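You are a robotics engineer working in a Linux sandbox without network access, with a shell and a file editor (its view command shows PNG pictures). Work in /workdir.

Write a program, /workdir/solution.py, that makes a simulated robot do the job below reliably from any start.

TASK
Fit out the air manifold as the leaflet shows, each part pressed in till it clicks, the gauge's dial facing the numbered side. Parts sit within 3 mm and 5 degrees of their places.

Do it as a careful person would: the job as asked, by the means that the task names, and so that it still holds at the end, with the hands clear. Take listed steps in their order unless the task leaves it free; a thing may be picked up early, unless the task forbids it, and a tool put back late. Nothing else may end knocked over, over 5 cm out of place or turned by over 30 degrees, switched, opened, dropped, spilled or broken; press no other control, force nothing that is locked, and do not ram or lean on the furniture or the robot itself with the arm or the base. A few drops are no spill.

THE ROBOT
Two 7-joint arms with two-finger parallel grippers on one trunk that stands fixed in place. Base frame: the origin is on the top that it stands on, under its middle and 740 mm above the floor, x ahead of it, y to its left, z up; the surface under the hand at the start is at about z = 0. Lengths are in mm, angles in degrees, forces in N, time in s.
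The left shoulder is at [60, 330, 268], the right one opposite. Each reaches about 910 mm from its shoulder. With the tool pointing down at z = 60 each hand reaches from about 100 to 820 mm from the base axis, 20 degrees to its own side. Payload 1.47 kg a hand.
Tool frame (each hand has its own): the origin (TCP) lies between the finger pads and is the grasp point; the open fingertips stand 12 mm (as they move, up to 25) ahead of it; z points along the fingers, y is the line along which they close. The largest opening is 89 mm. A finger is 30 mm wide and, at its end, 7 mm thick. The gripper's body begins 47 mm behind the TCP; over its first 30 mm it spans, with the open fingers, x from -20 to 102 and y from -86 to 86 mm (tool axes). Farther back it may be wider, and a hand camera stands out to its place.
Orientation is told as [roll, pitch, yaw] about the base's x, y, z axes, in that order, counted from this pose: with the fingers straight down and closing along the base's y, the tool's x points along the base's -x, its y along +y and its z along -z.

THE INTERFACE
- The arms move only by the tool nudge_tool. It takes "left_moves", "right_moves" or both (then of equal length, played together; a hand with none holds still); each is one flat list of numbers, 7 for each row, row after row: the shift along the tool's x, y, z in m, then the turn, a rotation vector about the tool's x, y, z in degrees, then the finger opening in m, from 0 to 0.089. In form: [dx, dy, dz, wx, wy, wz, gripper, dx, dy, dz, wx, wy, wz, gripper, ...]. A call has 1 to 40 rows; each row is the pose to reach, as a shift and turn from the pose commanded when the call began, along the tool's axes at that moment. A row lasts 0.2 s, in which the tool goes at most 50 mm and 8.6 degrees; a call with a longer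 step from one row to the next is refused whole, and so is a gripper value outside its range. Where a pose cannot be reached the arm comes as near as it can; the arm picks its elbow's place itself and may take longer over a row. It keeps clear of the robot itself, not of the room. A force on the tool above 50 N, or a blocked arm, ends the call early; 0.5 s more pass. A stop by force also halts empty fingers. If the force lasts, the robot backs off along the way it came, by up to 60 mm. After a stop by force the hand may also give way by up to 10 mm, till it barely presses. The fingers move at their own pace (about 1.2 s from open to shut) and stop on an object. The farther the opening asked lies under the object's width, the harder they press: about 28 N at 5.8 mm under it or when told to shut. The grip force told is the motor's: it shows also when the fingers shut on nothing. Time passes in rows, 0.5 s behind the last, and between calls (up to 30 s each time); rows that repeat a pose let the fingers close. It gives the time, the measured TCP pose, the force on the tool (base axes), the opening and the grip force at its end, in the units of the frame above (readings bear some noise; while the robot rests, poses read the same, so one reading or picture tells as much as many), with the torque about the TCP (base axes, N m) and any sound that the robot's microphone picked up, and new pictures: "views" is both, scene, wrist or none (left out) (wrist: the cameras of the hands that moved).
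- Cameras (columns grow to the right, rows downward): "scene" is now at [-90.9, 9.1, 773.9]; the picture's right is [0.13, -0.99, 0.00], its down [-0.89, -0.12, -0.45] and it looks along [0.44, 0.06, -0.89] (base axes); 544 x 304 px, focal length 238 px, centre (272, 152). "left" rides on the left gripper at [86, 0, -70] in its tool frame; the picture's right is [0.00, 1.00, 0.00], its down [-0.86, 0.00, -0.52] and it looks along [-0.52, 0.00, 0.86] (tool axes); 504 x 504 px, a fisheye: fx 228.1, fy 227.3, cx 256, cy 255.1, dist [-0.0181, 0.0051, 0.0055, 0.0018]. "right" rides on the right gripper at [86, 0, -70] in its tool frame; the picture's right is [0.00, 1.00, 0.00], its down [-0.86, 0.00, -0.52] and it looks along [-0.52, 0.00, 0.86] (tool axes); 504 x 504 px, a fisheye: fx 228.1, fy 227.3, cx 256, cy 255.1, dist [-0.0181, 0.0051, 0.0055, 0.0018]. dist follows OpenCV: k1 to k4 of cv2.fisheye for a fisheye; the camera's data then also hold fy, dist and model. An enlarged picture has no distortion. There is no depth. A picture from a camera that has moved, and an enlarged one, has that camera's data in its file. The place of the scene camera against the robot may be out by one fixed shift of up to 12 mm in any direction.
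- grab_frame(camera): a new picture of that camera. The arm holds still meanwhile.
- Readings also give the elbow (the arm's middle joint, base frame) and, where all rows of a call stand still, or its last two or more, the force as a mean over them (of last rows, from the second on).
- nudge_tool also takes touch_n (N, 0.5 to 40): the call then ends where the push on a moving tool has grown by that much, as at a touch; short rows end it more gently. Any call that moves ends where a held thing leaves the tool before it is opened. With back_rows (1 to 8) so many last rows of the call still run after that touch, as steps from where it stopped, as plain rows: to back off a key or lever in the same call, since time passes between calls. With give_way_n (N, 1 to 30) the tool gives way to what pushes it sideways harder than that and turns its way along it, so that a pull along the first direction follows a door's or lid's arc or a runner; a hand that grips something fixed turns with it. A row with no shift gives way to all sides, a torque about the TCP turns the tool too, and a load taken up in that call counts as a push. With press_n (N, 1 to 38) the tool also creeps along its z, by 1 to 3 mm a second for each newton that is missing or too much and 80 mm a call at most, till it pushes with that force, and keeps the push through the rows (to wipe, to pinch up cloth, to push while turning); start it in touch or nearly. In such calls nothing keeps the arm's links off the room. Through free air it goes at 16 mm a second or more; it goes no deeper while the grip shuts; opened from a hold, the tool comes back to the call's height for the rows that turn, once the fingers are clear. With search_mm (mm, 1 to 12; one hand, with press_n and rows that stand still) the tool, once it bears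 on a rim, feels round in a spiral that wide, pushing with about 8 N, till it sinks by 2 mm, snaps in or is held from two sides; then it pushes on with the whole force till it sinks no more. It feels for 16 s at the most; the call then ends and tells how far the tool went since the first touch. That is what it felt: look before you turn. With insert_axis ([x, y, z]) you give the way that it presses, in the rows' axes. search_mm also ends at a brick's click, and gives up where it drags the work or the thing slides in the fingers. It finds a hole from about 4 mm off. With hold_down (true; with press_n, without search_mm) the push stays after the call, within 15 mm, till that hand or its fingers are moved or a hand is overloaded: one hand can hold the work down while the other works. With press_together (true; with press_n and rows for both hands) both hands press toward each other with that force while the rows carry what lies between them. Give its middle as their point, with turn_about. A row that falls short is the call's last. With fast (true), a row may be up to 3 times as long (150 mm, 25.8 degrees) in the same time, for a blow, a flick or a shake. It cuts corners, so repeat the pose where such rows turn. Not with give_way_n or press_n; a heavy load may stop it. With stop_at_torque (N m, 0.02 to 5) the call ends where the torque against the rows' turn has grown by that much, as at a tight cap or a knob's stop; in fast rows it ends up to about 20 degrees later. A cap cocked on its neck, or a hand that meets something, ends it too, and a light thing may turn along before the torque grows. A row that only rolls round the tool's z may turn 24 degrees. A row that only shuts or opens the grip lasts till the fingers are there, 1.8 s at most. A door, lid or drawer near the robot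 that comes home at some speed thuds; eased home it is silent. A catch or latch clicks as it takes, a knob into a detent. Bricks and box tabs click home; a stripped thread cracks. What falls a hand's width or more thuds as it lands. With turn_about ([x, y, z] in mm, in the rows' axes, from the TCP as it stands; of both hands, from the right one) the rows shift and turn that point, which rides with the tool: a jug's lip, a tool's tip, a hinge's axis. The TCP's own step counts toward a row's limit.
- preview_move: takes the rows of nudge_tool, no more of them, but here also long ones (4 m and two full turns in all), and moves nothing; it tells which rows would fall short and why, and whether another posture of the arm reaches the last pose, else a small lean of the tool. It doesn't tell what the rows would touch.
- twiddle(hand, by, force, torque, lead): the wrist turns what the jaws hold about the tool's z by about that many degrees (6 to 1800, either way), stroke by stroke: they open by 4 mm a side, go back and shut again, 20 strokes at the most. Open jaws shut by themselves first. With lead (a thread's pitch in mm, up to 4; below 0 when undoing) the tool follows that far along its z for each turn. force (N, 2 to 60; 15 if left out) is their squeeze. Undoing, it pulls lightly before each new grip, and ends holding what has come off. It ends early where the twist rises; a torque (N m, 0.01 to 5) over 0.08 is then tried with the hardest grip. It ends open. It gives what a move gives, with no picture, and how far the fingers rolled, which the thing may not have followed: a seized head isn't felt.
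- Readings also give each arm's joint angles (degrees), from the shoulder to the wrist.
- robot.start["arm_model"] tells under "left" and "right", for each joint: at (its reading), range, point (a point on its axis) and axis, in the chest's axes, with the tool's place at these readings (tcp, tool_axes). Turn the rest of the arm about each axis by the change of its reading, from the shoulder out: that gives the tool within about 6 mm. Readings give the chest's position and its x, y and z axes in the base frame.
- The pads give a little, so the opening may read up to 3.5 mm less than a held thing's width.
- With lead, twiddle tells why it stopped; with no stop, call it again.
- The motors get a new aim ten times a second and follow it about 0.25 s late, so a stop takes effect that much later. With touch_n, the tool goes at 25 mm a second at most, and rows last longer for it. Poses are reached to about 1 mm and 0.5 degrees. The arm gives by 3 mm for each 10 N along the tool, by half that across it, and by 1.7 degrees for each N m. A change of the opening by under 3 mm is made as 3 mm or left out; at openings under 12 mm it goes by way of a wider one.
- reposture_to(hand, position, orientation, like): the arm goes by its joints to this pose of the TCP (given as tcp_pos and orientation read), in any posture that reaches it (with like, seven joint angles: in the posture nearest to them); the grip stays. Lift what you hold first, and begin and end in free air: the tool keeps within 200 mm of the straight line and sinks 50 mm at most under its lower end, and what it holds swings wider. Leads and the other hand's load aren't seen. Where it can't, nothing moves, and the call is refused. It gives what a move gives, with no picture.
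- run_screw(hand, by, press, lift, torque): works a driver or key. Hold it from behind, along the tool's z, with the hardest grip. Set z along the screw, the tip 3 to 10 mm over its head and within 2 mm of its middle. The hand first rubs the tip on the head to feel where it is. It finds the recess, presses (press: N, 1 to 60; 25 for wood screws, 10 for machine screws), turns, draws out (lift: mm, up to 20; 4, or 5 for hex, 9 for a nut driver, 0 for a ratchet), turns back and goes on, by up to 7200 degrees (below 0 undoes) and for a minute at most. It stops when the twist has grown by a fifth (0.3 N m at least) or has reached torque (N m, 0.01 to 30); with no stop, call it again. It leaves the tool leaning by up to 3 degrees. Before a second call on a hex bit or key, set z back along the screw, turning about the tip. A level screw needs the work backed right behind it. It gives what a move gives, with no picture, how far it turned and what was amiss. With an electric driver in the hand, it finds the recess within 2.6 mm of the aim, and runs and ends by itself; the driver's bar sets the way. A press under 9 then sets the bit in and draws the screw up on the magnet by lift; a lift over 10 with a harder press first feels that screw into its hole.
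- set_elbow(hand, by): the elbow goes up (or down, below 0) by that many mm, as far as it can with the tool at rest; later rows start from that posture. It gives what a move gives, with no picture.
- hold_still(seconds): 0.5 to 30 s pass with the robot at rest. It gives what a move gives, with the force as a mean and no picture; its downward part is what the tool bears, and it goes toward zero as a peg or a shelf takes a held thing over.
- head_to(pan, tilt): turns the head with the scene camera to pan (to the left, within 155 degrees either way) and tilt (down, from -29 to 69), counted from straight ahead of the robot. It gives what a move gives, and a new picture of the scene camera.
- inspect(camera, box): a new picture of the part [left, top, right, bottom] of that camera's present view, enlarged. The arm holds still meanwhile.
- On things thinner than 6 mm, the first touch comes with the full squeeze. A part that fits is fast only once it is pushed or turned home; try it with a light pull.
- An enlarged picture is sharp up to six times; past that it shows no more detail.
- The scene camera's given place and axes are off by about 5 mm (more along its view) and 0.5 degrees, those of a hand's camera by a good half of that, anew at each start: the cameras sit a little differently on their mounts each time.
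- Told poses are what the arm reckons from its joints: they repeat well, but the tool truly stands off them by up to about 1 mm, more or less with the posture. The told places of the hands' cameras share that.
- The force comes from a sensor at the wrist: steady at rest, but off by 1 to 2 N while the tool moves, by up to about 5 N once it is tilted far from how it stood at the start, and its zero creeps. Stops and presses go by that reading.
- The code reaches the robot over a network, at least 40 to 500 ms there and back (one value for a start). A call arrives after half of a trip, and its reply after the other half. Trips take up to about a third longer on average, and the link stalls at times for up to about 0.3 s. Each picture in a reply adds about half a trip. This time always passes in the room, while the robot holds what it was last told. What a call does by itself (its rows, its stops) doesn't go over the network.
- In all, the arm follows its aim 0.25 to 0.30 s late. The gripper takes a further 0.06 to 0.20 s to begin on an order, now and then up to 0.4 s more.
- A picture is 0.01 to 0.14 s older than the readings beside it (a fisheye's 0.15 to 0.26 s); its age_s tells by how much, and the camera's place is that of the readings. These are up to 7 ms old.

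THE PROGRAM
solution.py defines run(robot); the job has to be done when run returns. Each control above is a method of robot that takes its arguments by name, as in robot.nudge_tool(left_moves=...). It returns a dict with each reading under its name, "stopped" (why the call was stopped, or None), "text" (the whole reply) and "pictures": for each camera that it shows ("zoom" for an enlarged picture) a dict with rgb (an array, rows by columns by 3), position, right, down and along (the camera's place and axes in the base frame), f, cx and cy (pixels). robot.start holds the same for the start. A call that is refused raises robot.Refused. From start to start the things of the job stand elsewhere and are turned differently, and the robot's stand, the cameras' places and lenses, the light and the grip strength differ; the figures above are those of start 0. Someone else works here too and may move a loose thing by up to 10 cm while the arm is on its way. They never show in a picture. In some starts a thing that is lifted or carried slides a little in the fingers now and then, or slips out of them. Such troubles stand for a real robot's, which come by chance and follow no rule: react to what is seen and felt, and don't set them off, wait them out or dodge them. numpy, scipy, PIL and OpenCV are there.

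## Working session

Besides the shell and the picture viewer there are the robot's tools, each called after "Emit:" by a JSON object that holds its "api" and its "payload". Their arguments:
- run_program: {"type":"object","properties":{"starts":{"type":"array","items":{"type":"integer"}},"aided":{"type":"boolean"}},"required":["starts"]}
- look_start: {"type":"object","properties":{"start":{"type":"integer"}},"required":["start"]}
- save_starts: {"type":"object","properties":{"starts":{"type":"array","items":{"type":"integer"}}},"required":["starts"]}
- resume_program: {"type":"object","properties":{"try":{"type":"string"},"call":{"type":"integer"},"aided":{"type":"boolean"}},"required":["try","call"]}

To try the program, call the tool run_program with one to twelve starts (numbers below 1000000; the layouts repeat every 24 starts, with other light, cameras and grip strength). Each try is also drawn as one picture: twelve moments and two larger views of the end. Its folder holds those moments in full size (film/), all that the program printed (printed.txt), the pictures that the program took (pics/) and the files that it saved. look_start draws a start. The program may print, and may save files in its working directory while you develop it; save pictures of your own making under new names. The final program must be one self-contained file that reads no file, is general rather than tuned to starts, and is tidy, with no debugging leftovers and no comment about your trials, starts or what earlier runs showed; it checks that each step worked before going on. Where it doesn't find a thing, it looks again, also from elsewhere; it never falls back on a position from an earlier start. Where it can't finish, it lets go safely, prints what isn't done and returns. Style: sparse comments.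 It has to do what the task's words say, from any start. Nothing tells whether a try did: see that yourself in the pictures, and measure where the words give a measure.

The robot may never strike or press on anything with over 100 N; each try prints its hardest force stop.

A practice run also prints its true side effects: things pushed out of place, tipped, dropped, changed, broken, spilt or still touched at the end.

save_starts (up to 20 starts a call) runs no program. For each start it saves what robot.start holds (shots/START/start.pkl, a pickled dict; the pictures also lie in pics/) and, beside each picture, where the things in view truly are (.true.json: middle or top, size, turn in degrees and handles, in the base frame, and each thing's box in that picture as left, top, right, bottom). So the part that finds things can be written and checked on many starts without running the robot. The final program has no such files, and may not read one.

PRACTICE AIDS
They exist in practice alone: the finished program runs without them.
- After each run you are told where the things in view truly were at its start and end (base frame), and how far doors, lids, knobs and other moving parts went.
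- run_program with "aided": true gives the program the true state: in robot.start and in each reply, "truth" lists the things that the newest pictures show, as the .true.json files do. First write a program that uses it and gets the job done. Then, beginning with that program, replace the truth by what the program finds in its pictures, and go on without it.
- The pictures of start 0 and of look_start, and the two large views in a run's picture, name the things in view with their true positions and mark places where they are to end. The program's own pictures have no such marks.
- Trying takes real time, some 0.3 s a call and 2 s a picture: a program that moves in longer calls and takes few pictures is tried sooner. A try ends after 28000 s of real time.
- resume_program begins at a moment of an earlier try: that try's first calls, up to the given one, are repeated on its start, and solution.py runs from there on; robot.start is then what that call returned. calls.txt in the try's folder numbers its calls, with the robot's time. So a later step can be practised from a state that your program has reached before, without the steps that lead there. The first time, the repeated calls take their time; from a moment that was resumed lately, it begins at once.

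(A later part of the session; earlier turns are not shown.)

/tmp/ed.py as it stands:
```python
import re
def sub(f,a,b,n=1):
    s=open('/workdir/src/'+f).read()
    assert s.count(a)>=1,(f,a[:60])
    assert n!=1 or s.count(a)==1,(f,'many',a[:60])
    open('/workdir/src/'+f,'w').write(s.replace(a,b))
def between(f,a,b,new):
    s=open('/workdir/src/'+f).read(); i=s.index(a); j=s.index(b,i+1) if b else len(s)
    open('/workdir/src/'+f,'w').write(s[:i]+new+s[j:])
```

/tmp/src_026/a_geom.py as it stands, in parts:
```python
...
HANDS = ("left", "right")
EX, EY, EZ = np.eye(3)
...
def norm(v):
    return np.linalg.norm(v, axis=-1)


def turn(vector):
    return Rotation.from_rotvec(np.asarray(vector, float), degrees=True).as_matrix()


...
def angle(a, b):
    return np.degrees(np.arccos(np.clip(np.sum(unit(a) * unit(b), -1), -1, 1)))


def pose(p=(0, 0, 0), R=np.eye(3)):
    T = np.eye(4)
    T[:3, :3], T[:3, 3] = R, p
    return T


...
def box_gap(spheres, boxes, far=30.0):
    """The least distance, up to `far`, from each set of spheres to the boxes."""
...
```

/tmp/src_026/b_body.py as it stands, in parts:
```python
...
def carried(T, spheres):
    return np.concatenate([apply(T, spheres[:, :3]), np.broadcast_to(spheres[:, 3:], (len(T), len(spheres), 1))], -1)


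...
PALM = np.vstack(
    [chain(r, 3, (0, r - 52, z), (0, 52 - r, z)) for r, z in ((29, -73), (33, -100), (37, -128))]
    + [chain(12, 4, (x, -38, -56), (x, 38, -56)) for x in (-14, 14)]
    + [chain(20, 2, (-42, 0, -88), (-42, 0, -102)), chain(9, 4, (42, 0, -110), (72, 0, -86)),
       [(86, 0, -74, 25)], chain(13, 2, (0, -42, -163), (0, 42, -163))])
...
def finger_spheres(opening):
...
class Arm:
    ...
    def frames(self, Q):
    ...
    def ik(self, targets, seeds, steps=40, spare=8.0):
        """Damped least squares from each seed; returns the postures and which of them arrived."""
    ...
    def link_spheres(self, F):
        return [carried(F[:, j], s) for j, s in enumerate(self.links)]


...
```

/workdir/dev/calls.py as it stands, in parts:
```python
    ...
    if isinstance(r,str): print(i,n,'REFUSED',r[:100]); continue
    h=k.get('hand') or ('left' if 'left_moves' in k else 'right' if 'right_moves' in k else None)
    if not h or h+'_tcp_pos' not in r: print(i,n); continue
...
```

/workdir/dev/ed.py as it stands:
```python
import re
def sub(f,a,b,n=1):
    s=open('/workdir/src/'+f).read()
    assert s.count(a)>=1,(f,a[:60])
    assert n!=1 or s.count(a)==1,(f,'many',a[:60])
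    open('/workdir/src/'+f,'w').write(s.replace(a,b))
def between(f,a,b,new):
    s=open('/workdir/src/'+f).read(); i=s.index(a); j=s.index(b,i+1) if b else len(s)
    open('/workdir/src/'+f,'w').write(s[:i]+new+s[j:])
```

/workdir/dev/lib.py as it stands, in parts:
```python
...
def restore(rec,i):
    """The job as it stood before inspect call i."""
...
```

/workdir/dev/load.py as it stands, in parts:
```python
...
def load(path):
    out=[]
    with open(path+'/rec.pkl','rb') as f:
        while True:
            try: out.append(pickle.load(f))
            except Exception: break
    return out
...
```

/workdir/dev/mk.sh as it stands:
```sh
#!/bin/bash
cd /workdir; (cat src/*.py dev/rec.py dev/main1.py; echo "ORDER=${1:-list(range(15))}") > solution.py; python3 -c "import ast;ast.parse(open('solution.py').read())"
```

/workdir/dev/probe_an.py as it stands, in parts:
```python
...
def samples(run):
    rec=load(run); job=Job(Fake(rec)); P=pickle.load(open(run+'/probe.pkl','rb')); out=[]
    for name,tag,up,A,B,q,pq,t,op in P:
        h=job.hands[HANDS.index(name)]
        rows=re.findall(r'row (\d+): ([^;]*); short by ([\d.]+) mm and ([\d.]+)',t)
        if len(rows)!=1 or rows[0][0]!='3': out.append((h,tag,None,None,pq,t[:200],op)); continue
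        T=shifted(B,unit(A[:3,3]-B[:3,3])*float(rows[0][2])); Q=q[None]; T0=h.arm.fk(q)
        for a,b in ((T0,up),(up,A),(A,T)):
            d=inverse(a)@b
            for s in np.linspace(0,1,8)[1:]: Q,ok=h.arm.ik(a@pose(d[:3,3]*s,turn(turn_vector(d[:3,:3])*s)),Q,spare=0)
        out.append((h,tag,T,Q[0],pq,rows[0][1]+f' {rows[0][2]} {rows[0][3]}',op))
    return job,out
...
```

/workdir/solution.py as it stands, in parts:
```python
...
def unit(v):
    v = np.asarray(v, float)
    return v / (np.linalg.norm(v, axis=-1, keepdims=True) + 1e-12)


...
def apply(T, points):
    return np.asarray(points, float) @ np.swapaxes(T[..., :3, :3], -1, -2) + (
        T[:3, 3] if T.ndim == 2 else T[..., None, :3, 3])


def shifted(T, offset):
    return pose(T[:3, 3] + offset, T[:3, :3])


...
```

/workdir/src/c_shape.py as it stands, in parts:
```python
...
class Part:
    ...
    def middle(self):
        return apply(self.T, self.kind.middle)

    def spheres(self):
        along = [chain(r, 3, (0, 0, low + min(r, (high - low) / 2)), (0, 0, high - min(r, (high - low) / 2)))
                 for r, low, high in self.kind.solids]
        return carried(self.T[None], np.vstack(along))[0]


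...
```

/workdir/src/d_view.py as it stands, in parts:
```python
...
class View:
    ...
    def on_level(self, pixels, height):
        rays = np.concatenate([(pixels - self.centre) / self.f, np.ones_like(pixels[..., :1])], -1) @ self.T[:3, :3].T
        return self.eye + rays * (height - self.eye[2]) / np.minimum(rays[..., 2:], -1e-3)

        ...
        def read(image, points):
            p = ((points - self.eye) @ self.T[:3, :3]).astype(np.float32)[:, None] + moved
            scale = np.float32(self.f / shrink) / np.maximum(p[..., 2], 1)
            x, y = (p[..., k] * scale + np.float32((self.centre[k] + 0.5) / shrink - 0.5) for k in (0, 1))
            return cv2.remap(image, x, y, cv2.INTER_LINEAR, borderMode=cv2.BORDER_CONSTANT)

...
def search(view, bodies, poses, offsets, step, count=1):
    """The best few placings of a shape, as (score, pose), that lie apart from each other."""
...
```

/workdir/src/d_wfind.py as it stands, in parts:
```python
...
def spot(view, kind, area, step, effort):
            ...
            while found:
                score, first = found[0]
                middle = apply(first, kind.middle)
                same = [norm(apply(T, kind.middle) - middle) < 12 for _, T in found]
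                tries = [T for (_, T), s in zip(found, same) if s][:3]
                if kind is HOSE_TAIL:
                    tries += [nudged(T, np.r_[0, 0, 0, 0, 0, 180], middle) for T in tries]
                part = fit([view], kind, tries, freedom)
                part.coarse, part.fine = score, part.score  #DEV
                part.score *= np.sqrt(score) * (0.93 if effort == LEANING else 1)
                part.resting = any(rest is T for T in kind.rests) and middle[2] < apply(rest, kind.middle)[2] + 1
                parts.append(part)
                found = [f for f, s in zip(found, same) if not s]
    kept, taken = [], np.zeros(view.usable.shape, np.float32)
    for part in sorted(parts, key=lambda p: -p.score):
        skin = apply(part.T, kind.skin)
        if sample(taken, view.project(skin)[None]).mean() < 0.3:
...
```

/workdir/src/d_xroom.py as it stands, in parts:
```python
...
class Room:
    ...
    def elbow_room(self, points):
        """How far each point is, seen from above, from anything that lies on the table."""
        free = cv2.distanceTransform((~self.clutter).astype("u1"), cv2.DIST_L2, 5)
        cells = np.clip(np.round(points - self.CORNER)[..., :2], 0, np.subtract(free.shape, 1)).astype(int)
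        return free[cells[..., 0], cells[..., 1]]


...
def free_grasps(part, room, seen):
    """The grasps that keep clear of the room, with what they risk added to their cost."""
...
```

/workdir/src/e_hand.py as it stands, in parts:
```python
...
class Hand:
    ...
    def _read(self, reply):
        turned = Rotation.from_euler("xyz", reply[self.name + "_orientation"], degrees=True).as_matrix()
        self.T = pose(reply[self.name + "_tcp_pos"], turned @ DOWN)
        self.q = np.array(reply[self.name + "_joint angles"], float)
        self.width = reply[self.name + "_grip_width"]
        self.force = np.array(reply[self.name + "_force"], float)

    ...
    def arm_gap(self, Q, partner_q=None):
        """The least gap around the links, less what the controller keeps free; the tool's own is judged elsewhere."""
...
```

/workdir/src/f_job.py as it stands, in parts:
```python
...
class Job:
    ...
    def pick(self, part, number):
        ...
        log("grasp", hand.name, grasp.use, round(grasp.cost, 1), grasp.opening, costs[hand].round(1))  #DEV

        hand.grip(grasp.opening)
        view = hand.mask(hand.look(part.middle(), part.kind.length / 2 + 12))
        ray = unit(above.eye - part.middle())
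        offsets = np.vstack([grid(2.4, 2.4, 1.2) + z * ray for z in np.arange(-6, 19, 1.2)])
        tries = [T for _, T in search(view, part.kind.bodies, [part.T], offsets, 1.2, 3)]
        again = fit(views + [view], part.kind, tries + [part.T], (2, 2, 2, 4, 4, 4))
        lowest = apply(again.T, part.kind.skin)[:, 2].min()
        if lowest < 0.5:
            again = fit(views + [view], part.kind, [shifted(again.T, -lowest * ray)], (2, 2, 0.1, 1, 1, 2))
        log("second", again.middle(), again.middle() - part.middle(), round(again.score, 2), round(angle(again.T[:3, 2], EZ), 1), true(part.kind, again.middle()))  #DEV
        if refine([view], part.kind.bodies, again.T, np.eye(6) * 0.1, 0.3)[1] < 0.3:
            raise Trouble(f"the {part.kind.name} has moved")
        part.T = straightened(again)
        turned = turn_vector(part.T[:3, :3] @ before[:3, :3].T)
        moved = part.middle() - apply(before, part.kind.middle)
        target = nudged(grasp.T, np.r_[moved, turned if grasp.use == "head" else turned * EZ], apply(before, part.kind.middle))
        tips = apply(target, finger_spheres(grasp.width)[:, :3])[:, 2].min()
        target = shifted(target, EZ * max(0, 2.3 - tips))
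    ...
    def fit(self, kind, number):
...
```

Emit:
{"api": "run_program", "payload": {"starts": [1,2,3,4], "aided": true}}

```text
start 1: the program ran to its end; ended at 182 s after 89 calls; force stops 0; side effects: none; picture: runs/027_start1/film.png
truly, at the start (base frame, mm): red manifold block middle [325.0, 178.0, 19.0], turned -90.0 degrees; large brass cartridge middle [477.0, 445.0, 12.0], turned 18.0 degrees; blue release collet middle [164.0, 2.0, 9.0], turned -53.0 degrees; large brass cartridge middle [403.0, 426.0, 12.0], turned -116.0 degrees; blue release collet middle [164.0, 328.0, 9.0], turned -14.0 degrees; small brass cartridge middle [225.0, 471.0, 12.0], turned -132.0 degrees; orange release collet middle [134.0, 148.0, 9.0], turned 142.0 degrees; large brass cartridge middle [113.0, 417.0, 12.0], turned 132.0 degrees; blue release collet middle [134.0, 243.0, 9.0], turned 78.0 degrees; small brass cartridge middle [248.0, 296.0, 12.0], turned 35.0 degrees; orange release collet middle [412.0, 128.0, 9.0], turned -59.0 degrees; push-in hose tail middle [395.0, 77.0, 9.0], turned -134.0 degrees; push-in hose tail middle [404.0, 267.0, 9.0], turned -157.0 degrees; yellow blanking stopper middle [271.0, -121.0, 10.0], turned 153.0 degrees; sintered bronze silencer middle [354.0, 347.0, 29.0], turned 160.0 degrees; black pressure gauge middle [423.0, 178.0, 10.0], turned -162.0 degrees
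truly, at the end (base frame, mm): red manifold block middle [325.0, 178.0, 19.0], turned -90.0 degrees; large brass cartridge middle [477.0, 445.0, 12.0], turned 18.0 degrees; blue release collet middle [164.0, 2.0, 9.0], turned -53.0 degrees; large brass cartridge middle [403.0, 426.0, 12.0], turned -116.0 degrees; blue release collet middle [164.0, 328.0, 9.0], turned -14.0 degrees; small brass cartridge middle [225.0, 471.0, 12.0], turned -132.0 degrees; orange release collet middle [134.0, 148.0, 9.0], turned 142.0 degrees; large brass cartridge middle [113.0, 417.0, 12.0], turned 132.0 degrees; blue release collet middle [134.0, 243.0, 9.0], turned 78.0 degrees; small brass cartridge middle [248.0, 296.0, 12.0], turned 35.0 degrees; orange release collet middle [412.0, 128.0, 9.0], turned -59.0 degrees; push-in hose tail middle [395.0, 77.0, 9.0], turned -134.0 degrees; push-in hose tail middle [404.0, 267.0, 9.0], turned -157.0 degrees; yellow blanking stopper middle [271.0, -121.0, 10.0], turned 153.0 degrees; sintered bronze silencer middle [354.0, 347.0, 29.0], turned 160.0 degrees; black pressure gauge middle [423.0, 178.0, 10.0], turned -162.0 degrees

start 2: the program ran to its end; ended at 163 s after 84 calls; force stops 0; side effects: none; picture: runs/027_start2/film.png
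truly, at the start (base frame, mm): red manifold block middle [335.0, 145.0, 19.0], turned -88.0 degrees; large brass cartridge middle [149.0, 167.0, 12.0], turned 129.0 degrees; blue release collet middle [163.0, 114.0, 9.0], turned 135.0 degrees; large brass cartridge middle [287.0, 416.0, 12.0], turned -67.0 degrees; blue release collet middle [79.0, 117.0, 9.0], turned -147.0 degrees; small brass cartridge middle [116.0, 262.0, 12.0], turned -77.0 degrees; orange release collet middle [405.0, 238.0, 9.0], turned 165.0 degrees; large brass cartridge middle [460.0, 351.0, 12.0], turned 141.0 degrees; blue release collet middle [417.0, 23.0, 9.0], turned -56.0 degrees; small brass cartridge middle [409.0, 79.0, 12.0], turned 155.0 degrees; orange release collet middle [198.0, -199.0, 9.0], turned 59.0 degrees; push-in hose tail middle [122.0, -55.0, 9.0], turned 24.0 degrees; push-in hose tail middle [143.0, -112.0, 9.0], turned -134.0 degrees; yellow blanking stopper middle [152.0, -192.0, 10.0], turned 70.0 degrees; sintered bronze silencer middle [179.0, 269.0, 8.0], turned 35.0 degrees; black pressure gauge middle [392.0, -59.0, 37.0], turned 42.0 degrees
truly, at the end (base frame, mm): red manifold block middle [335.0, 145.0, 19.0], turned -88.0 degrees; large brass cartridge middle [149.0, 167.0, 12.0], turned 129.0 degrees; blue release collet middle [163.0, 114.0, 9.0], turned 135.0 degrees; large brass cartridge middle [287.0, 416.0, 12.0], turned -67.0 degrees; blue release collet middle [79.0, 117.0, 9.0], turned -147.0 degrees; small brass cartridge middle [116.0, 262.0, 12.0], turned -77.0 degrees; orange release collet middle [405.0, 238.0, 9.0], turned 165.0 degrees; large brass cartridge middle [460.0, 351.0, 12.0], turned 141.0 degrees; blue release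 collet middle [417.0, 23.0, 9.0], turned -56.0 degrees; small brass cartridge middle [409.0, 79.0, 12.0], turned 155.0 degrees; orange release collet middle [198.0, -199.0, 9.0], turned 59.0 degrees; push-in hose tail middle [122.0, -55.0, 9.0], turned 24.0 degrees; push-in hose tail middle [143.0, -112.0, 9.0], turned -134.0 degrees; yellow blanking stopper middle [152.0, -192.0, 10.0], turned 70.0 degrees; sintered bronze silencer middle [179.0, 269.0, 8.0], turned 35.0 degrees; black pressure gauge middle [392.0, -59.0, 37.0], turned 42.0 degrees

start 3: the program ran to its end; ended at 171 s after 90 calls; force stops 0; side effects: none; picture: runs/027_start3/film.png
truly, at the start (base frame, mm): red manifold block middle [340.0, 59.0, 19.0], turned 84.0 degrees; large brass cartridge middle [447.0, 306.0, 12.0], turned -146.0 degrees; blue release collet middle [438.0, 251.0, 9.0], turned 123.0 degrees; large brass cartridge middle [124.0, 130.0, 12.0], turned 87.0 degrees; blue release collet middle [236.0, 156.0, 10.0], turned 130.0 degrees; small brass cartridge middle [61.0, 248.0, 12.0], turned -117.0 degrees; orange release collet middle [329.0, 376.0, 9.0], turned 162.0 degrees; large brass cartridge middle [222.0, 360.0, 12.0], turned 87.0 degrees; blue release collet middle [233.0, -246.0, 9.0], turned -51.0 degrees; small brass cartridge middle [468.0, 88.0, 12.0], turned 85.0 degrees; orange release collet middle [144.0, 53.0, 9.0], turned 105.0 degrees; push-in hose tail middle [108.0, -171.0, 9.0], turned -56.0 degrees; push-in hose tail middle [421.0, -58.0, 9.0], turned 153.0 degrees; yellow blanking stopper middle [106.0, -20.0, 10.0], turned 100.0 degrees; sintered bronze silencer middle [160.0, 235.0, 8.0], turned 63.0 degrees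; black pressure gauge middle [310.0, -230.0, 10.0], turned -116.0 degrees
truly, at the end (base frame, mm): red manifold block middle [340.0, 59.0, 19.0], turned 84.0 degrees; large brass cartridge middle [447.0, 306.0, 12.0], turned -146.0 degrees; blue release collet middle [438.0, 251.0, 9.0], turned 123.0 degrees; large brass cartridge middle [124.0, 130.0, 12.0], turned 87.0 degrees; blue release collet middle [236.0, 156.0, 10.0], turned 130.0 degrees; small brass cartridge middle [61.0, 248.0, 12.0], turned -117.0 degrees; orange release collet middle [329.0, 376.0, 9.0], turned 162.0 degrees; large brass cartridge middle [222.0, 360.0, 12.0], turned 87.0 degrees; blue release collet middle [233.0, -246.0, 9.0], turned -51.0 degrees; small brass cartridge middle [468.0, 88.0, 12.0], turned 85.0 degrees; orange release collet middle [144.0, 53.0, 9.0], turned 105.0 degrees; push-in hose tail middle [108.0, -171.0, 9.0], turned -56.0 degrees; push-in hose tail middle [421.0, -58.0, 9.0], turned 153.0 degrees; yellow blanking stopper middle [106.0, -20.0, 10.0], turned 100.0 degrees; sintered bronze silencer middle [160.0, 235.0, 8.0], turned 63.0 degrees; black pressure gauge middle [310.0, -230.0, 10.0], turned -116.0 degrees

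start 4: the program ran to its end; ended at 190 s after 83 calls; force stops 0; side effects: none; picture: runs/027_start4/film.png
truly, at the start (base frame, mm): red manifold block middle [321.0, 66.0, 19.0], turned -92.0 degrees; large brass cartridge middle [237.0, 372.0, 12.0], turned -33.0 degrees; blue release collet middle [403.0, 42.0, 9.0], turned -59.0 degrees; large brass cartridge middle [499.0, 323.0, 12.0], turned 148.0 degrees; blue release collet middle [88.0, 0.0, 9.0], turned -135.0 degrees; small brass cartridge middle [45.0, 138.0, 12.0], turned 142.0 degrees; orange release collet middle [166.0, -2.0, 9.0], turned 89.0 degrees; large brass cartridge middle [404.0, 119.0, 12.0], turned -169.0 degrees; blue release collet middle [105.0, -133.0, 9.0], turned 44.0 degrees; small brass cartridge middle [195.0, 197.0, 12.0], turned 70.0 degrees; orange release collet middle [414.0, -89.0, 9.0], turned -42.0 degrees; push-in hose tail middle [372.0, -232.0, 9.0], turned 100.0 degrees; push-in hose tail middle [102.0, 64.0, 9.0], turned 106.0 degrees; yellow blanking stopper middle [103.0, -211.0, 10.0], turned -128.0 degrees; sintered bronze silencer middle [411.0, 276.0, 8.0], turned 142.0 degrees; black pressure gauge middle [419.0, -169.0, 10.0], turned -47.0 degrees
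truly, at the end (base frame, mm): red manifold block middle [321.0, 66.0, 19.0], turned -92.0 degrees; large brass cartridge middle [237.0, 372.0, 12.0], turned -33.0 degrees; blue release collet middle [403.0, 42.0, 9.0], turned -59.0 degrees; large brass cartridge middle [499.0, 323.0, 12.0], turned 148.0 degrees; blue release collet middle [88.0, 0.0, 9.0], turned -135.0 degrees; small brass cartridge middle [45.0, 138.0, 12.0], turned 142.0 degrees; orange release collet middle [166.0, -2.0, 9.0], turned 89.0 degrees; large brass cartridge middle [404.0, 119.0, 12.0], turned -169.0 degrees; blue release collet middle [105.0, -133.0, 9.0], turned 44.0 degrees; small brass cartridge middle [195.0, 197.0, 12.0], turned 70.0 degrees; orange release collet middle [414.0, -89.0, 9.0], turned -42.0 degrees; push-in hose tail middle [372.0, -232.0, 9.0], turned 100.0 degrees; push-in hose tail middle [102.0, 64.0, 9.0], turned 106.0 degrees; yellow blanking stopper middle [103.0, -211.0, 10.0], turned -128.0 degrees; sintered bronze silencer middle [411.0, 276.0, 8.0], turned 142.0 degrees; black pressure gauge middle [419.0, -169.0, 10.0], turned -47.0 degrees
```

```bash
cd /workdir; tail -22 runs/027_start1/log.txt | cut -c1-200
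```

```text
    ~~~~~~~~~~~~^^^^^^^^^^^^^^
  File "solution.py", line 1988, in advance
    self.pick(self.candidate(kind), number)
    ~~~~~~~~~^^^^^^^^^^^^^^^^^^^^^^^^^^^^^^
  File "solution.py", line 1672, in pick
    costs = {h: self.grasp_cost(h, part, number, True) - 4 * (h is self.busy) for h in self.hands}
                ~~~~~~~~~~~~~~~^^^^^^^^^^^^^^^^^^^^^^^
  File "solution.py", line 1639, in grasp_cost
    grasps, ways = self.grasp_ways(hand, part, number, seen)
                   ~~~~~~~~~~~~~~~^^^^^^^^^^^^^^^^^^^^^^^^^^
  File "solution.py", line 1633, in grasp_ways
    for g in free_grasps(part, self.room, seen)]
             ~~~~~~~~~~~^^^^^^^^^^^^^^^^^^^^^^^
  File "solution.py", line 1111, in free_grasps
    room_left = np.hypot(room.elbow_room(swept), 2 * above) - swept[..., 3]
                         ~~~~~~~~~~~~~~~^^^^^^^
  File "solution.py", line 1015, in elbow_room
    cells = np.clip(np.round(points - self.CORNER)[..., :2], 0, np.subtract(free.shape, 1)).astype(int)
                             ~~~~~~~^~~~~~~~~~~~~
ValueError: operands could not be broadcast together with shapes (576,201,4) (3,) 

end 251 182.2 89
```

```bash
cd /workdir && python3 - <<'E'
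exec(open('/workdir/dev/ed.py').read())
sub('d_xroom.py','room.elbow_room(swept), 2','room.elbow_room(swept[..., :3]), 2')
E
cat > /tmp/t5.py <<'E'
exec(open('/workdir/dev/lib.py').read())
np.set_printoptions(precision=1,suppress=True,linewidth=200)
rec=load('runs/026_start0')
for i,name in ((181,'small'),(703,'sil'),(716,'sil'),(786,'sil'),(797,'sil'),(842,'sil')):
    job,hand,view=restore(rec,i)
    c=view.on_level(np.array([[252.,252]]),9)[0]
    part=min((p for p in job.room.loose if name in p.kind.name),key=lambda p:norm(p.middle()-c))
    g=sorted(free_grasps(part,job.room,True),key=lambda g:g.cost+14*(g.use=='move'))
    print(i,part.middle(),[(x.use,round(x.cost,1),x.opening,round(angle(x.T[:3,2],-EZ))) for x in g[:7]])
E
python3 /tmp/t5.py; dev/mk.sh
```

```text
181 [187.6 288.1   9.9] [('head', np.float64(14.0), 33.6, 0), ('head', np.float64(15.2), 33.6, 0), ('head', np.float64(15.3), 33.6, 0), ('head', np.float64(15.7), 33.6, 0), ('head', np.float64(15.7), 33.6, 0), ('head', np.float64(16.3), 33.6, 0), ('head', np.float64(16.3), 33.6, 0)]
703 [229.2 360.5   3.8] [('stem', np.float64(20.1), 15.0, 12), ('stem', np.float64(20.1), 15.0, 12), ('stem', np.float64(20.1), 15.0, 12), ('stem', np.float64(20.1), 15.0, 12), ('stem', np.float64(20.4), 15.0, 0), ('stem', np.float64(21.8), 15.0, 14), ('stem', np.float64(21.8), 15.0, 14)]
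716 [231.  360.5   6.9] [('stem', np.float64(8.9), 15.0, 12), ('stem', np.float64(8.9), 15.0, 12), ('stem', np.float64(8.9), 15.0, 12), ('stem', np.float64(10.2), 15.0, 0), ('stem', np.float64(10.4), 15.0, 14), ('stem', np.float64(11.0), 15.0, 12), ('stem', np.float64(11.0), 15.0, 12)]
786 [184.9  19.7   6.9] [('move', np.float64(10.7), 20.0, 12), ('move', np.float64(10.7), 20.0, 12), ('move', np.float64(10.8), 20.0, 0), ('move', np.float64(10.8), 20.0, 0), ('move', np.float64(13.4), 20.0, 12), ('move', np.float64(13.4), 20.0, 12), ('move', np.float64(14.8), 59.0, 0)]
797 [185.3  18.9  10.2] [('move', np.float64(6.5), 20.0, 0), ('move', np.float64(6.5), 20.0, 0), ('move', np.float64(9.4), 59.0, 0), ('move', np.float64(9.5), 20.0, 12), ('move', np.float64(9.5), 20.0, 12), ('move', np.float64(9.5), 20.0, 12), ('move', np.float64(9.5), 20.0, 12)]
842 [162.4   2.    6.9] [('stem', np.float64(0.0), 20.0, 0), ('stem', np.float64(0.0), 20.0, 0), ('stem', np.float64(1.5), 15.0, 0), ('stem', np.float64(1.5), 15.0, 0), ('stem', np.float64(3.0), 20.0, 12), ('stem', np.float64(3.0), 20.0, 12), ('stem', np.float64(3.0), 20.0, 12)]
```

```bash
cd /workdir && python3 - <<'E'
exec(open('/workdir/dev/ed.py').read())
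sub('d_wfind.py','''                part.coarse, part.fine''','''                part.T = shifted(part.T, unit(view.eye - middle) * max(0, -part.lowest()))
                part.coarse, part.fine''')
sub('c_shape.py','''    def spheres(self):
        along''','''    def lowest(self):
        return apply(self.T, self.kind.skin)[:, 2].min()

    def spheres(self):
        along''')
sub('f_job.py','''        lowest = apply(again.T, part.kind.skin)[:, 2].min()
        if lowest < 0.5:
            again = fit(views + [view], part.kind, [shifted(again.T, -lowest * ray)], (2, 2, 0.1, 1, 1, 2))
''','''        if again.lowest() < 0.5:
            again = fit(views + [view], part.kind, [shifted(again.T, -again.lowest() * ray)], (2, 2, 0.1, 1, 1, 2))
''')
E
dev/mk.sh; python3 -m pyflakes solution.py 2>/dev/null | head
```

```text
(no output)
```

Emit:
{"api": "run_program", "payload": {"starts": [1,2], "aided": true}}

```text
start 1: the program ran to its end; ended at 1120 s after 719 calls; force stops 0; side effects: none; picture: runs/028_start1/film.png
truly, at the start (base frame, mm): red manifold block middle [325.0, 178.0, 19.0], turned -90.0 degrees; large brass cartridge middle [477.0, 445.0, 12.0], turned 18.0 degrees; blue release collet middle [164.0, 2.0, 9.0], turned -53.0 degrees; large brass cartridge middle [403.0, 426.0, 12.0], turned -116.0 degrees; blue release collet middle [164.0, 328.0, 9.0], turned -14.0 degrees; small brass cartridge middle [225.0, 471.0, 12.0], turned -132.0 degrees; orange release collet middle [134.0, 148.0, 9.0], turned 142.0 degrees; large brass cartridge middle [113.0, 417.0, 12.0], turned 132.0 degrees; blue release collet middle [134.0, 243.0, 9.0], turned 78.0 degrees; small brass cartridge middle [248.0, 296.0, 12.0],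 turned 35.0 degrees; orange release collet middle [412.0, 128.0, 9.0], turned -59.0 degrees; push-in hose tail middle [395.0, 77.0, 9.0], turned -134.0 degrees; push-in hose tail middle [404.0, 267.0, 9.0], turned -157.0 degrees; yellow blanking stopper middle [271.0, -121.0, 10.0], turned 153.0 degrees; sintered bronze silencer middle [354.0, 347.0, 29.0], turned 160.0 degrees; black pressure gauge middle [423.0, 178.0, 10.0], turned -162.0 degrees
truly, at the end (base frame, mm): red manifold block middle [325.0, 178.0, 19.0], turned -90.0 degrees; large brass cartridge middle [325.0, 255.0, 36.0], turned -41.0 degrees; blue release collet middle [325.0, 255.0, 47.0], turned -6.0 degrees; large brass cartridge middle [325.0, 135.0, 36.0], turned -162.0 degrees; blue release collet middle [325.0, 135.0, 47.0], turned -68.0 degrees; small brass cartridge middle [325.0, 95.0, 36.0], turned -131.0 degrees; orange release collet middle [325.0, 95.0, 47.0], turned 82.0 degrees; large brass cartridge middle [325.0, 215.0, 36.0], turned 131.0 degrees; blue release collet middle [325.0, 215.0, 47.0], turned -40.0 degrees; small brass cartridge middle [325.0, 175.0, 36.0], turned 35.0 degrees; orange release collet middle [325.0, 175.0, 47.0], turned -149.0 degrees; push-in hose tail middle [325.0, 135.0, 58.0], turned 168.0 degrees; push-in hose tail middle [325.0, 255.0, 58.0], turned 166.0 degrees; yellow blanking stopper middle [325.0, 215.0, 53.0], turned -89.0 degrees; sintered bronze silencer middle [325.0, 95.0, 57.0], turned 151.0 degrees; black pressure gauge middle [325.0, 175.0, 69.0], turned -90.0 degrees

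start 2: the program ran to its end; ended at 3801 s after 1342 calls; force stops 0; side effects: none; picture: runs/028_start2/film.png
truly, at the start (base frame, mm): red manifold block middle [335.0, 145.0, 19.0], turned -88.0 degrees; large brass cartridge middle [149.0, 167.0, 12.0], turned 129.0 degrees; blue release collet middle [163.0, 114.0, 9.0], turned 135.0 degrees; large brass cartridge middle [287.0, 416.0, 12.0], turned -67.0 degrees; blue release collet middle [79.0, 117.0, 9.0], turned -147.0 degrees; small brass cartridge middle [116.0, 262.0, 12.0], turned -77.0 degrees; orange release collet middle [405.0, 238.0, 9.0], turned 165.0 degrees; large brass cartridge middle [460.0, 351.0, 12.0], turned 141.0 degrees; blue release collet middle [417.0, 23.0, 9.0], turned -56.0 degrees; small brass cartridge middle [409.0, 79.0, 12.0], turned 155.0 degrees; orange release collet middle [198.0, -199.0, 9.0], turned 59.0 degrees; push-in hose tail middle [122.0, -55.0, 9.0], turned 24.0 degrees; push-in hose tail middle [143.0, -112.0, 9.0], turned -134.0 degrees; yellow blanking stopper middle [152.0, -192.0, 10.0], turned 70.0 degrees; sintered bronze silencer middle [179.0, 269.0, 8.0], turned 35.0 degrees; black pressure gauge middle [392.0, -59.0, 37.0], turned 42.0 degrees
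truly, at the end (base frame, mm): red manifold block middle [334.0, 143.0, 19.0], turned -88.0 degrees; large brass cartridge middle [332.0, 221.0, 36.0], turned 55.0 degrees; blue release collet middle [332.0, 221.0, 47.0], turned 62.0 degrees; large brass cartridge middle [333.0, 181.0, 36.0], turned -66.0 degrees; blue release collet middle [335.0, 101.0, 47.0], turned 171.0 degrees; small brass cartridge middle [337.0, 61.0, 36.0], turned -137.0 degrees; orange release collet middle [337.0, 61.0, 47.0], turned 104.0 degrees; large brass cartridge middle [335.0, 101.0, 36.0], turned 52.0 degrees; blue release collet middle [333.0, 181.0, 47.0], turned 51.0 degrees; small brass cartridge middle [334.0, 141.0, 36.0], turned 82.0 degrees; push-in hose tail middle [332.0, 221.0, 58.0], turned 170.0 degrees; sintered bronze silencer middle [337.0, 61.0, 57.0], turned 1.0 degrees; black pressure gauge middle [392.0, -59.0, 37.0], turned 42.0 degrees; black kit board middle [292.0, -80.0, 8.0], turned -90.0 degrees; heavy fork contact middle [352.0, -262.0, 24.0], turned -68.0 degrees; black kit board middle [225.0, 125.0, 8.0], turned -90.0 degrees
```

```bash
cd /workdir; grep "TROUBLE\|^end\|SOUND\|excused\|^==" runs/028_start1/log.txt | cut -c1-120 | tr '\n' ';'; echo; echo;  grep -n "TROUBLE\|^end\|SOUND\|excused\|^==" runs/028_start2/log.txt | cut -c1-120
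```

```text
== large cartridge 1 201 170.4 83;== large cartridge 2 256 226.5 118;== small cartridge 3 362 302.9 169;== large cartridge 4 440 354.3 204;== small cartridge 5 527 409.6 239;== blue collet 1 601 457.0 271;== blue collet 2 674 502.5 302;== orange collet 3 793 584.5 357;== blue collet 4 851 630.9 389;== orange collet 5 960 713.8 441;== hose tail 1 1020 758.3 473;== stopper 2 1119 826.3 521;== hose tail 4 1226 923.4 589;== silencer 5 1318 991.4 636;== gauge 3 1372 1036.9 667;end 1489 1120.1 719;

17:== large cartridge 1 182 158.9 81
32:== large cartridge 2 236 205.1 113
47:== small cartridge 3 297 254.8 148
62:== large cartridge 4 361 296.0 178
77:== small cartridge 5 434 339.1 209
85:TROUBLE the small cartridge has moved
92:TROUBLE the right hand cannot get there
98:   excused: <run_path>.Trouble: the arm did not get where it was sent
100:TROUBLE the left hand cannot get there
127:== blue collet 1 665 524.0 344
142:== blue collet 2 721 563.4 374
160:== orange collet 3 796 611.2 407
176:== blue collet 4 858 663.3 445
191:== orange collet 5 913 713.2 480
206:== hose tail 1 964 753.2 510
237:== stopper 2 1093 851.3 578
263:== hose tail 4 1184 925.5 628
267:TROUBLE the hose tail is not where it was seen
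292:== silencer 5 1338 1049.6 717
300:TROUBLE the hands cannot meet
326:== gauge 3 1471 1158.2 791
330:TROUBLE the gauge is not where it was seen
336:TROUBLE the gauge is not where it was seen
341:TROUBLE the gauge is not where it was seen
347:TROUBLE the gauge is not where it was seen
352:TROUBLE the gauge is not where it was seen
357:TROUBLE the gauge is not where it was seen
362:TROUBLE the gauge is not where it was seen
367:TROUBLE the gauge is not where it was seen
372:TROUBLE the gauge is not where it was seen
378:TROUBLE the gauge is not where it was seen
384:TROUBLE the gauge is not where it was seen
389:TROUBLE the gauge is not where it was seen
395:TROUBLE the gauge is not where it was seen
400:TROUBLE the gauge is not where it was seen
406:TROUBLE the gauge is not where it was seen
411:TROUBLE the gauge is not where it was seen
417:TROUBLE the gauge is not where it was seen
422:TROUBLE the gauge is not where it was seen
428:TROUBLE the gauge is not where it was seen
433:TROUBLE the gauge is not where it was seen
453:end 5328 3800.7 1342
```

```bash
cd /workdir && sed -n '14,17p;77,126p' runs/028_start2/log.txt | cut -c1-200; sed -n '263,302p;326,342p' runs/028_start2/log.txt | cut -c1-220 | grep -v "take\|down\|bear\|top"
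```

```text
cards [(array([616.,  81.,  85.]), np.float64(229.0)), (array([ 602., -440.,   87.]), np.float64(171.0)), (array([655., 731.,  84.]), np.float64(210.0))]
survey [('gauge', np.float64(394.0), np.float64(-56.0), np.float64(0.77)), ('blue ', np.float64(162.0), np.float64(113.0), np.float64(0.76)), ('orang', np.float64(198.0), np.float64(-199.0), np.float6
prepared 182 158.9 81
== large cartridge 1 182 158.9 81
== small cartridge 5 434 339.1 209
examine small cartridge [('small', array([115.3, 262. ,  11.5]), 0.8, 0.76, 0)] TRUE[0.7 0.  0.5] 0
SHORT 220 preview_move ["right hand would fall short: row 1 (row 1: the arm would meet the robot's body; short by 24.0 mm and"]
SHORT 223 preview_move ["right hand would fall short: row 1 (row 1: the arm would meet the robot's body; short by 24.0 mm and"]
SHORT 225 preview_move ["right hand would fall short: row 1 (row 1: the arm would meet the robot's body; short by 23.0 mm and"]
SHORT 229 preview_move ["right hand would fall short: row 1 (row 1: the arm would meet the robot's body; short by 21.0 mm and"]
grasp right move 33.8 33.6 29.0
second [115.4 261.9  11.5] [ 0.1 -0.   0.1] 0.41 0.7 TRUE[0.6 0.1 0.5] 0
TROUBLE the small cartridge has moved
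examine small cartridge [('small', array([116.8, 261.3,  11.5]), 0.93, 0.73, 0)] TRUE[-0.8  0.7  0.5] 0
SHORT 242 preview_move ["right hand would fall short: row 1 (row 1: the arm would meet the robot's body; short by 18.0 mm and"]
SHORT 245 preview_move ["right hand would fall short: row 1 (row 1: the arm would meet the robot's body; short by 18.0 mm and"]
SHORT 247 preview_move ["right hand would fall short: row 1 (row 1: the arm would meet the robot's body; short by 18.0 mm and"]
SHORT 251 preview_move ["right hand would fall short: row 1 (row 1: the arm would meet the robot's body; short by 16.0 mm and"]
SHORT 253 preview_move ["right hand would fall short: row 1 (row 1: the arm would meet the robot's body; short by 36.0 mm and"]
TROUBLE the right hand cannot get there
posture off 256 [-10.2  -0.1  10.1  -0.    0.2  -0.1  -0.3] [ 48.7  -2.4 -15.6 106.7 -13.  120.9  44. ]
examine small cartridge [('small', array([114.9, 263. ,  11.5]), 0.83, 0.77, 0)] TRUE[ 1.1 -1.   0.5] 0
SHORT 265 preview_move ["left hand would fall short: row 1 (row 1: the arm would meet the robot's body; short by 26.0 mm and "]
SHORT 270 preview_move ["left hand would fall short: row 1 (row 1: the arm would meet the robot's body; short by 27.0 mm and "]
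posture off 274 [-55.5   8.9  46.6  -1.4   0.3  -4.9  15.7] [124.4 -17.2 -55.3 132.9 -22.3 -68.1  41.3]
   excused: <run_path>.Trouble: the arm did not get where it was sent
SHORT 280 preview_move ["left hand would fall short: row 1 (row 1: the arm would meet the robot's body; short by 50.0 mm and "]
TROUBLE the left hand cannot get there
examine small cartridge [('small', array([116.1, 262.2,  11.5]), 0.82, 0.76, 0)] TRUE[-0.1 -0.2  0.5] 0
SHORT 291 preview_move ["right hand would fall short: row 1 (row 1: the arm would meet the robot's body; short by 21.0 mm and"]
SHORT 294 preview_move ["right hand would fall short: row 1 (row 1: the arm would meet the robot's body; short by 21.0 mm and"]
SHORT 297 preview_move ["right hand would fall short: row 1 (row 1: the arm would meet the robot's body; short by 21.0 mm and"]
grasp right move 35.2 33.6 41.2
second [116.3 262.2  11.8] [0.1 0.1 0.3] 0.48 1.1 TRUE[-0.3 -0.2  0.2] 0
   down 0.08423212488738163 [0.2 0.3 0.1] [1.  0.4 0.2]
   take small cartridge 23.6 23.6 [1.  0.2 0.1]
in hand small cartridge [-0.  -0.9  1.2] [ 0.  -0.1 -0.2] 0.78 [54 52 22 54 55 55 55 14 25 54 53]
    TRUE[-0.  -0.2  0.4] 0
put small cartridge [172.7   4.3  36.6] -0.4
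examine small cartridge [('small', array([163.2,  10.1,  11.6]), 0.79, 0.66, 1)] TRUE[-0.2 -0.1  0.4] 0
grasp right head 4.8 33.6 1.2
second [163.2  10.2  11.5] [ 0.   0.  -0.2] 0.73 0.3 TRUE[-0.2 -0.2  0.5] 0
   down 0.013374263931938241 [ 0.4 -0.9  0. ] [-0.2  0.2  0. ]
   take small cartridge 23.6 23.6 [-0.2  0.3  0.2]
posture off 325 [-18.5   0.1  18.3  -0.1   0.2   0.2  -0.4] [ 97.   -0.1 -28.2 132.6  16.8  50.4 108.3]
port 5 [ 0.4 -0.5 -0.5] 0.03 0.76
in hand small cartridge [-1.  -0.1 -0.2] [ 0.1  0.1 -0. ] 0.79 [51 55 56 28 55 56 47 55 56 28 53]
    TRUE[-0.6 -0.5  0.5] 0
   rim -0.2
in hand small cartridge [-0.1 -0.   0.1] [0. 0. 0.] 0.78 [57 57 57 56 57 57 57  6  0 17 52]
   insert 11.3 of 11.5 [ 0.1 -0.3 11.3]
   top [-0.   0.6  1. ] [-0.2  0.1  0.7] False
   bear {'press_n': 35, 'give_way_n': 3} [336.7  62.9  71. ] [-2.  -3.4 33.1] True
HOME small cartridge 5 True -0.1 [-2.4 -2.5]
== hose tail 4 1184 925.5 628
examine hose tail [('hose ', array([271.7, 501.1,   9. ]), 0.2, 0.27, 96)] TRUE[  60.3 -280.1   49. ] 0
examine hose tail [('hose ', array([271.7, 501.1,   9. ]), 0.2, 0.27, 96)] TRUE[  60.3 -280.1   49. ] 0
examine hose tail [('hose ', array([275.2, 505.4,  26.4]), 0.35, 0.27, 19), ('hose ', array([291.8, 504.1,  26.3]), 0.32, 0.25, 21)] TRUE[  56.8 -284.4   31.6] 0
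TROUBLE the hose tail is not where it was seen
survey []
survey [('hose ', np.float64(143.0), np.float64(-111.0), np.float64(0.5))]
examine hose tail [('hose ', array([ 143.3, -111.6,    8.9]), 0.59, 0.56, 96)] TRUE[-0.3 -0.4  0.1] 96
grasp right stem 4.3 24.0 3.8
second [ 143.3 -111.7    9.5] [-0.  -0.1  0.6] 0.47 95.3 TRUE[-0.3 -0.3 -0.5] 96
in hand hose tail [-0.4  0.6  1. ] [-0.  -0.1  0.5] 0.49 [25 26 24 18 26 25 24 25 25 18  6]
    TRUE[-1.2 -0.   0.6] 96
in hand hose tail [ 0.8 -0.2  0.5] [ 0.  -0.2 -0.2] 0.53 [ 29  31  29  15  31  30  -8 -17 -10 -10  -8]
    TRUE[0.7 0.6 1.4] 65
meet [ 350.5 -117.6  157.6] [ 0.   0.5 -0.8] [-0.4 -0.8 -0.4] (np.float64(2.6351814910409375), np.int64(213))
   in 0.33985611233000934 [-0.3  0.5  0. ] [ 0.   0.7 -0.2]
port 4 [-1.4 -0.6  0.7] 0.25 0.79
in hand hose tail [-0.8  0.1 -0.3] [-0.  -0.1  0. ] 0.4 [ -2  -7  -4  11  18  10 -10   0  -3  11  -1]
    TRUE[ 0.8 -0.8  2.3] 0
   rim -1.4
in hand hose tail [-0.8  0.  -0. ] [-0.1  0.3  0. ] 0.45 [ 7  5 -4 17 23 23  2 -8  9  4 13]
   insert 19.9 of 20.5 [ 0.3 -0.4 19.9]
HOME hose tail 4 True 0.0 [-3.8  3.3]
== silencer 5 1338 1049.6 717
examine silencer [('silen', array([179.3, 268.5,   8.7]), 0.61, 0.6, 91)] TRUE[-0.3  0.5 -0.7] 90
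grasp right stem 8.7 20.0 14.3
second [179.6 268.5   8.6] [ 0.3 -0.  -0. ] 0.46 90.4 TRUE[-0.6  0.5 -0.6] 90
in hand silencer [-0.3 -0.6  2. ] [-0.  -0.1 -0.8] 0.6 [35 30 35 17 36 35 34 31 12 35 27]
    TRUE[-0.1 -0.5  1.5] 90
TROUBLE the hands cannot meet
in hand silencer [-0.3 -0.1  0.9] [ 0.  -0.   0.1] 0.61 [37 30 39 14 39 39 36 31 11 39 19]
    TRUE[ 0.1 -1.   1.3] 90
== gauge 3 1471 1158.2 791
examine gauge [] TRUE[-2.3 -3.  -3.9] 0
examine gauge [] TRUE[-2.3 -3.  -3.9] 0
examine gauge [] TRUE[-2.3 -3.  -3.9] 0
TROUBLE the gauge is not where it was seen
survey [('gauge', np.float64(164.0), np.float64(273.0), np.float64(0.42)), ('gauge', np.float64(294.0), np.float64(404.0), np.float64(0.4)), ('gauge', np.float64(398.0), np.float64(511.0), np.float64(0.38)), ('gauge', np
survey [('gauge', np.float64(267.0), np.float64(512.0), np.float64(0.46)), ('gauge', np.float64(164.0), np.float64(273.0), np.float64(0.42)), ('gauge', np.float64(446.0), np.float64(577.0), np.float64(0.41)), ('gauge', n
examine gauge [('gauge', array([274.5, 506.3,  41. ]), 0.21, 0.52, 1), ('gauge', array([299.4, 511.8,  10.4]), 0.26, 0.21, 88)] TRUE[ 117.5 -565.3   -4. ] 0
examine gauge [('gauge', array([274.5, 506.3,  41. ]), 0.22, 0.52, 1), ('gauge', array([299.4, 511.8,  10.4]), 0.26, 0.21, 88)] TRUE[ 117.5 -565.3   -4. ] 0
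examine gauge [('gauge', array([274.5, 506.3,  41. ]), 0.22, 0.52, 1), ('gauge', array([276.1, 521.7,  36. ]), 0.32, 0.34, 21)] TRUE[ 117.5 -565.3   -4. ] 0
TROUBLE the gauge is not where it was seen
survey [('gauge', np.float64(393.0), np.float64(-60.0), np.float64(0.69)), ('gauge', np.float64(164.0), np.float64(273.0), np.float64(0.42)), ('gauge', np.float64(446.0), np.float64(577.0), np.float64(0.41)), ('gauge', n
examine gauge [] TRUE[-1.4  0.7 -2.7] 0
examine gauge [] TRUE[-1.4  0.7 -2.7] 0
examine gauge [] TRUE[-1.4  0.7 -2.7] 0
TROUBLE the gauge is not where it was seen
survey [('gauge', np.float64(164.0), np.float64(273.0), np.float64(0.42)), ('gauge', np.float64(446.0), np.float64(577.0), np.float64(0.41)), ('gauge', np.float64(200.0), np.float64(445.0), np.float64(0.4)), ('gauge', np
```

```bash
cd /workdir && cat dev/refus.py | head -40; cat > /tmp/t6.py <<'E'
exec(open('/workdir/dev/lib.py').read())
import re
np.set_printoptions(precision=0,suppress=True,linewidth=220)
for run in ('028_start2','028_start1'):
  rec=load('runs/'+run); last={}
  for i,(n,k,r,_) in enumerate(rec):
    if isinstance(r,str): continue
    if n=='preview_move':
        h='left' if 'left_moves' in k else 'right'
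        j=max(x for x in range(i) if rec[x][0]=='inspect'); job,_,_=restore(rec,j)
        for H in job.hands: H._read(last)
        H=job.hands[HANDS.index(h)]; row=np.array(k[h+'_moves']).reshape(-1,7)[0]
        goal=H.T@pose(row[:3]*1000,turn(row[3:6])); m=re.search(r'short by ([\d.]+) mm',r['text'])
        if norm(goal[:2,3]-(60,330))>190: continue
        T=shifted(goal,unit(H.T[:3,3]-goal[:3,3])*(float(m[1]) if m else 0))
        q=H.arm.ik(T,H.q[None])[0]; links=H.arm.link_spheres(H.arm.frames(q)); ko=job.room.keep_out[:2]
        g=lambda s,b: box_gap(s,b,99.)[0].round()
        print(i,h,m and m[1],T[:3,3],T[:3,2]*100,'x',T[:3,0]*100,'w',H.width,'palm',g(carried(T[None],PALM),ko),'fing',g(carried(T[None],finger_spheres(H.width)),ko),'links',[g(l,ko) for l in links[2:]],'trunk',[g(l,job.room.trunk[:4]) for l in links[2:]+[carried(T[None],PALM)]],'arm',H.arm_gap(q)[0].round(),q[0])
    last.update(r)
E
python3 /tmp/t6.py | sed 's/np.float64//g; s/[()]//g'
```

```text
import sys; sys.path.insert(0,'/workdir/dev')
from lib import *
for run in sys.argv[1:]:
    rec=load(run); job=Job(Fake(rec)); last=dict(rec[0][2]); ok=[]
    for i,(n,k,r,_) in enumerate(rec):
        if n=='reposture_to':
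            for h in job.hands: h._read(last)
            h=job.hands[HANDS.index(k['hand'])]; Q=np.linspace(h.q,k['like'],30); F=h.arm.frames(Q); L=h.arm.link_spheres(F); T=F[:,6]@h.arm.tool
            tool=carried(T,h.tool_spheres()); pl,pt=h.partner.body(); P=np.concatenate([pl,pt],1)
            g=[box_gap(np.concatenate(L[2:],1),job.room.trunk,200.).min(),box_gap(tool,job.room.trunk,200.).min(),sphere_gap(np.concatenate(L[:4],1),tool).min(),sphere_gap(np.concatenate(L[:2],1),np.concatenate(L[4:],1)).min(),sphere_gap(np.concatenate(L[2:]+[tool],1),P).min()]
            if isinstance(r,str): print(run[5:],i,h.name[0],np.round(g),'sink',round(min(T[0,2,3],T[-1,2,3])-T[:,2,3].min()),h.q.round(),(Q[-1]-Q[0]).round(),r[:25])
            else: ok.append(g)
        if isinstance(r,dict): last.update({a:b for a,b in r.items() if a!='pictures'})
    print(run,'ok',len(ok),np.percentile(ok,(0,5),axis=0).round().tolist())Traceback (most recent call last):
  File "/tmp/t6.py", line 10, in <module>
    j=max(x for x in range(i) if rec[x][0]=='inspect'); job,_,_=restore(rec,j)
ValueError: max() iterable argument is empty
```

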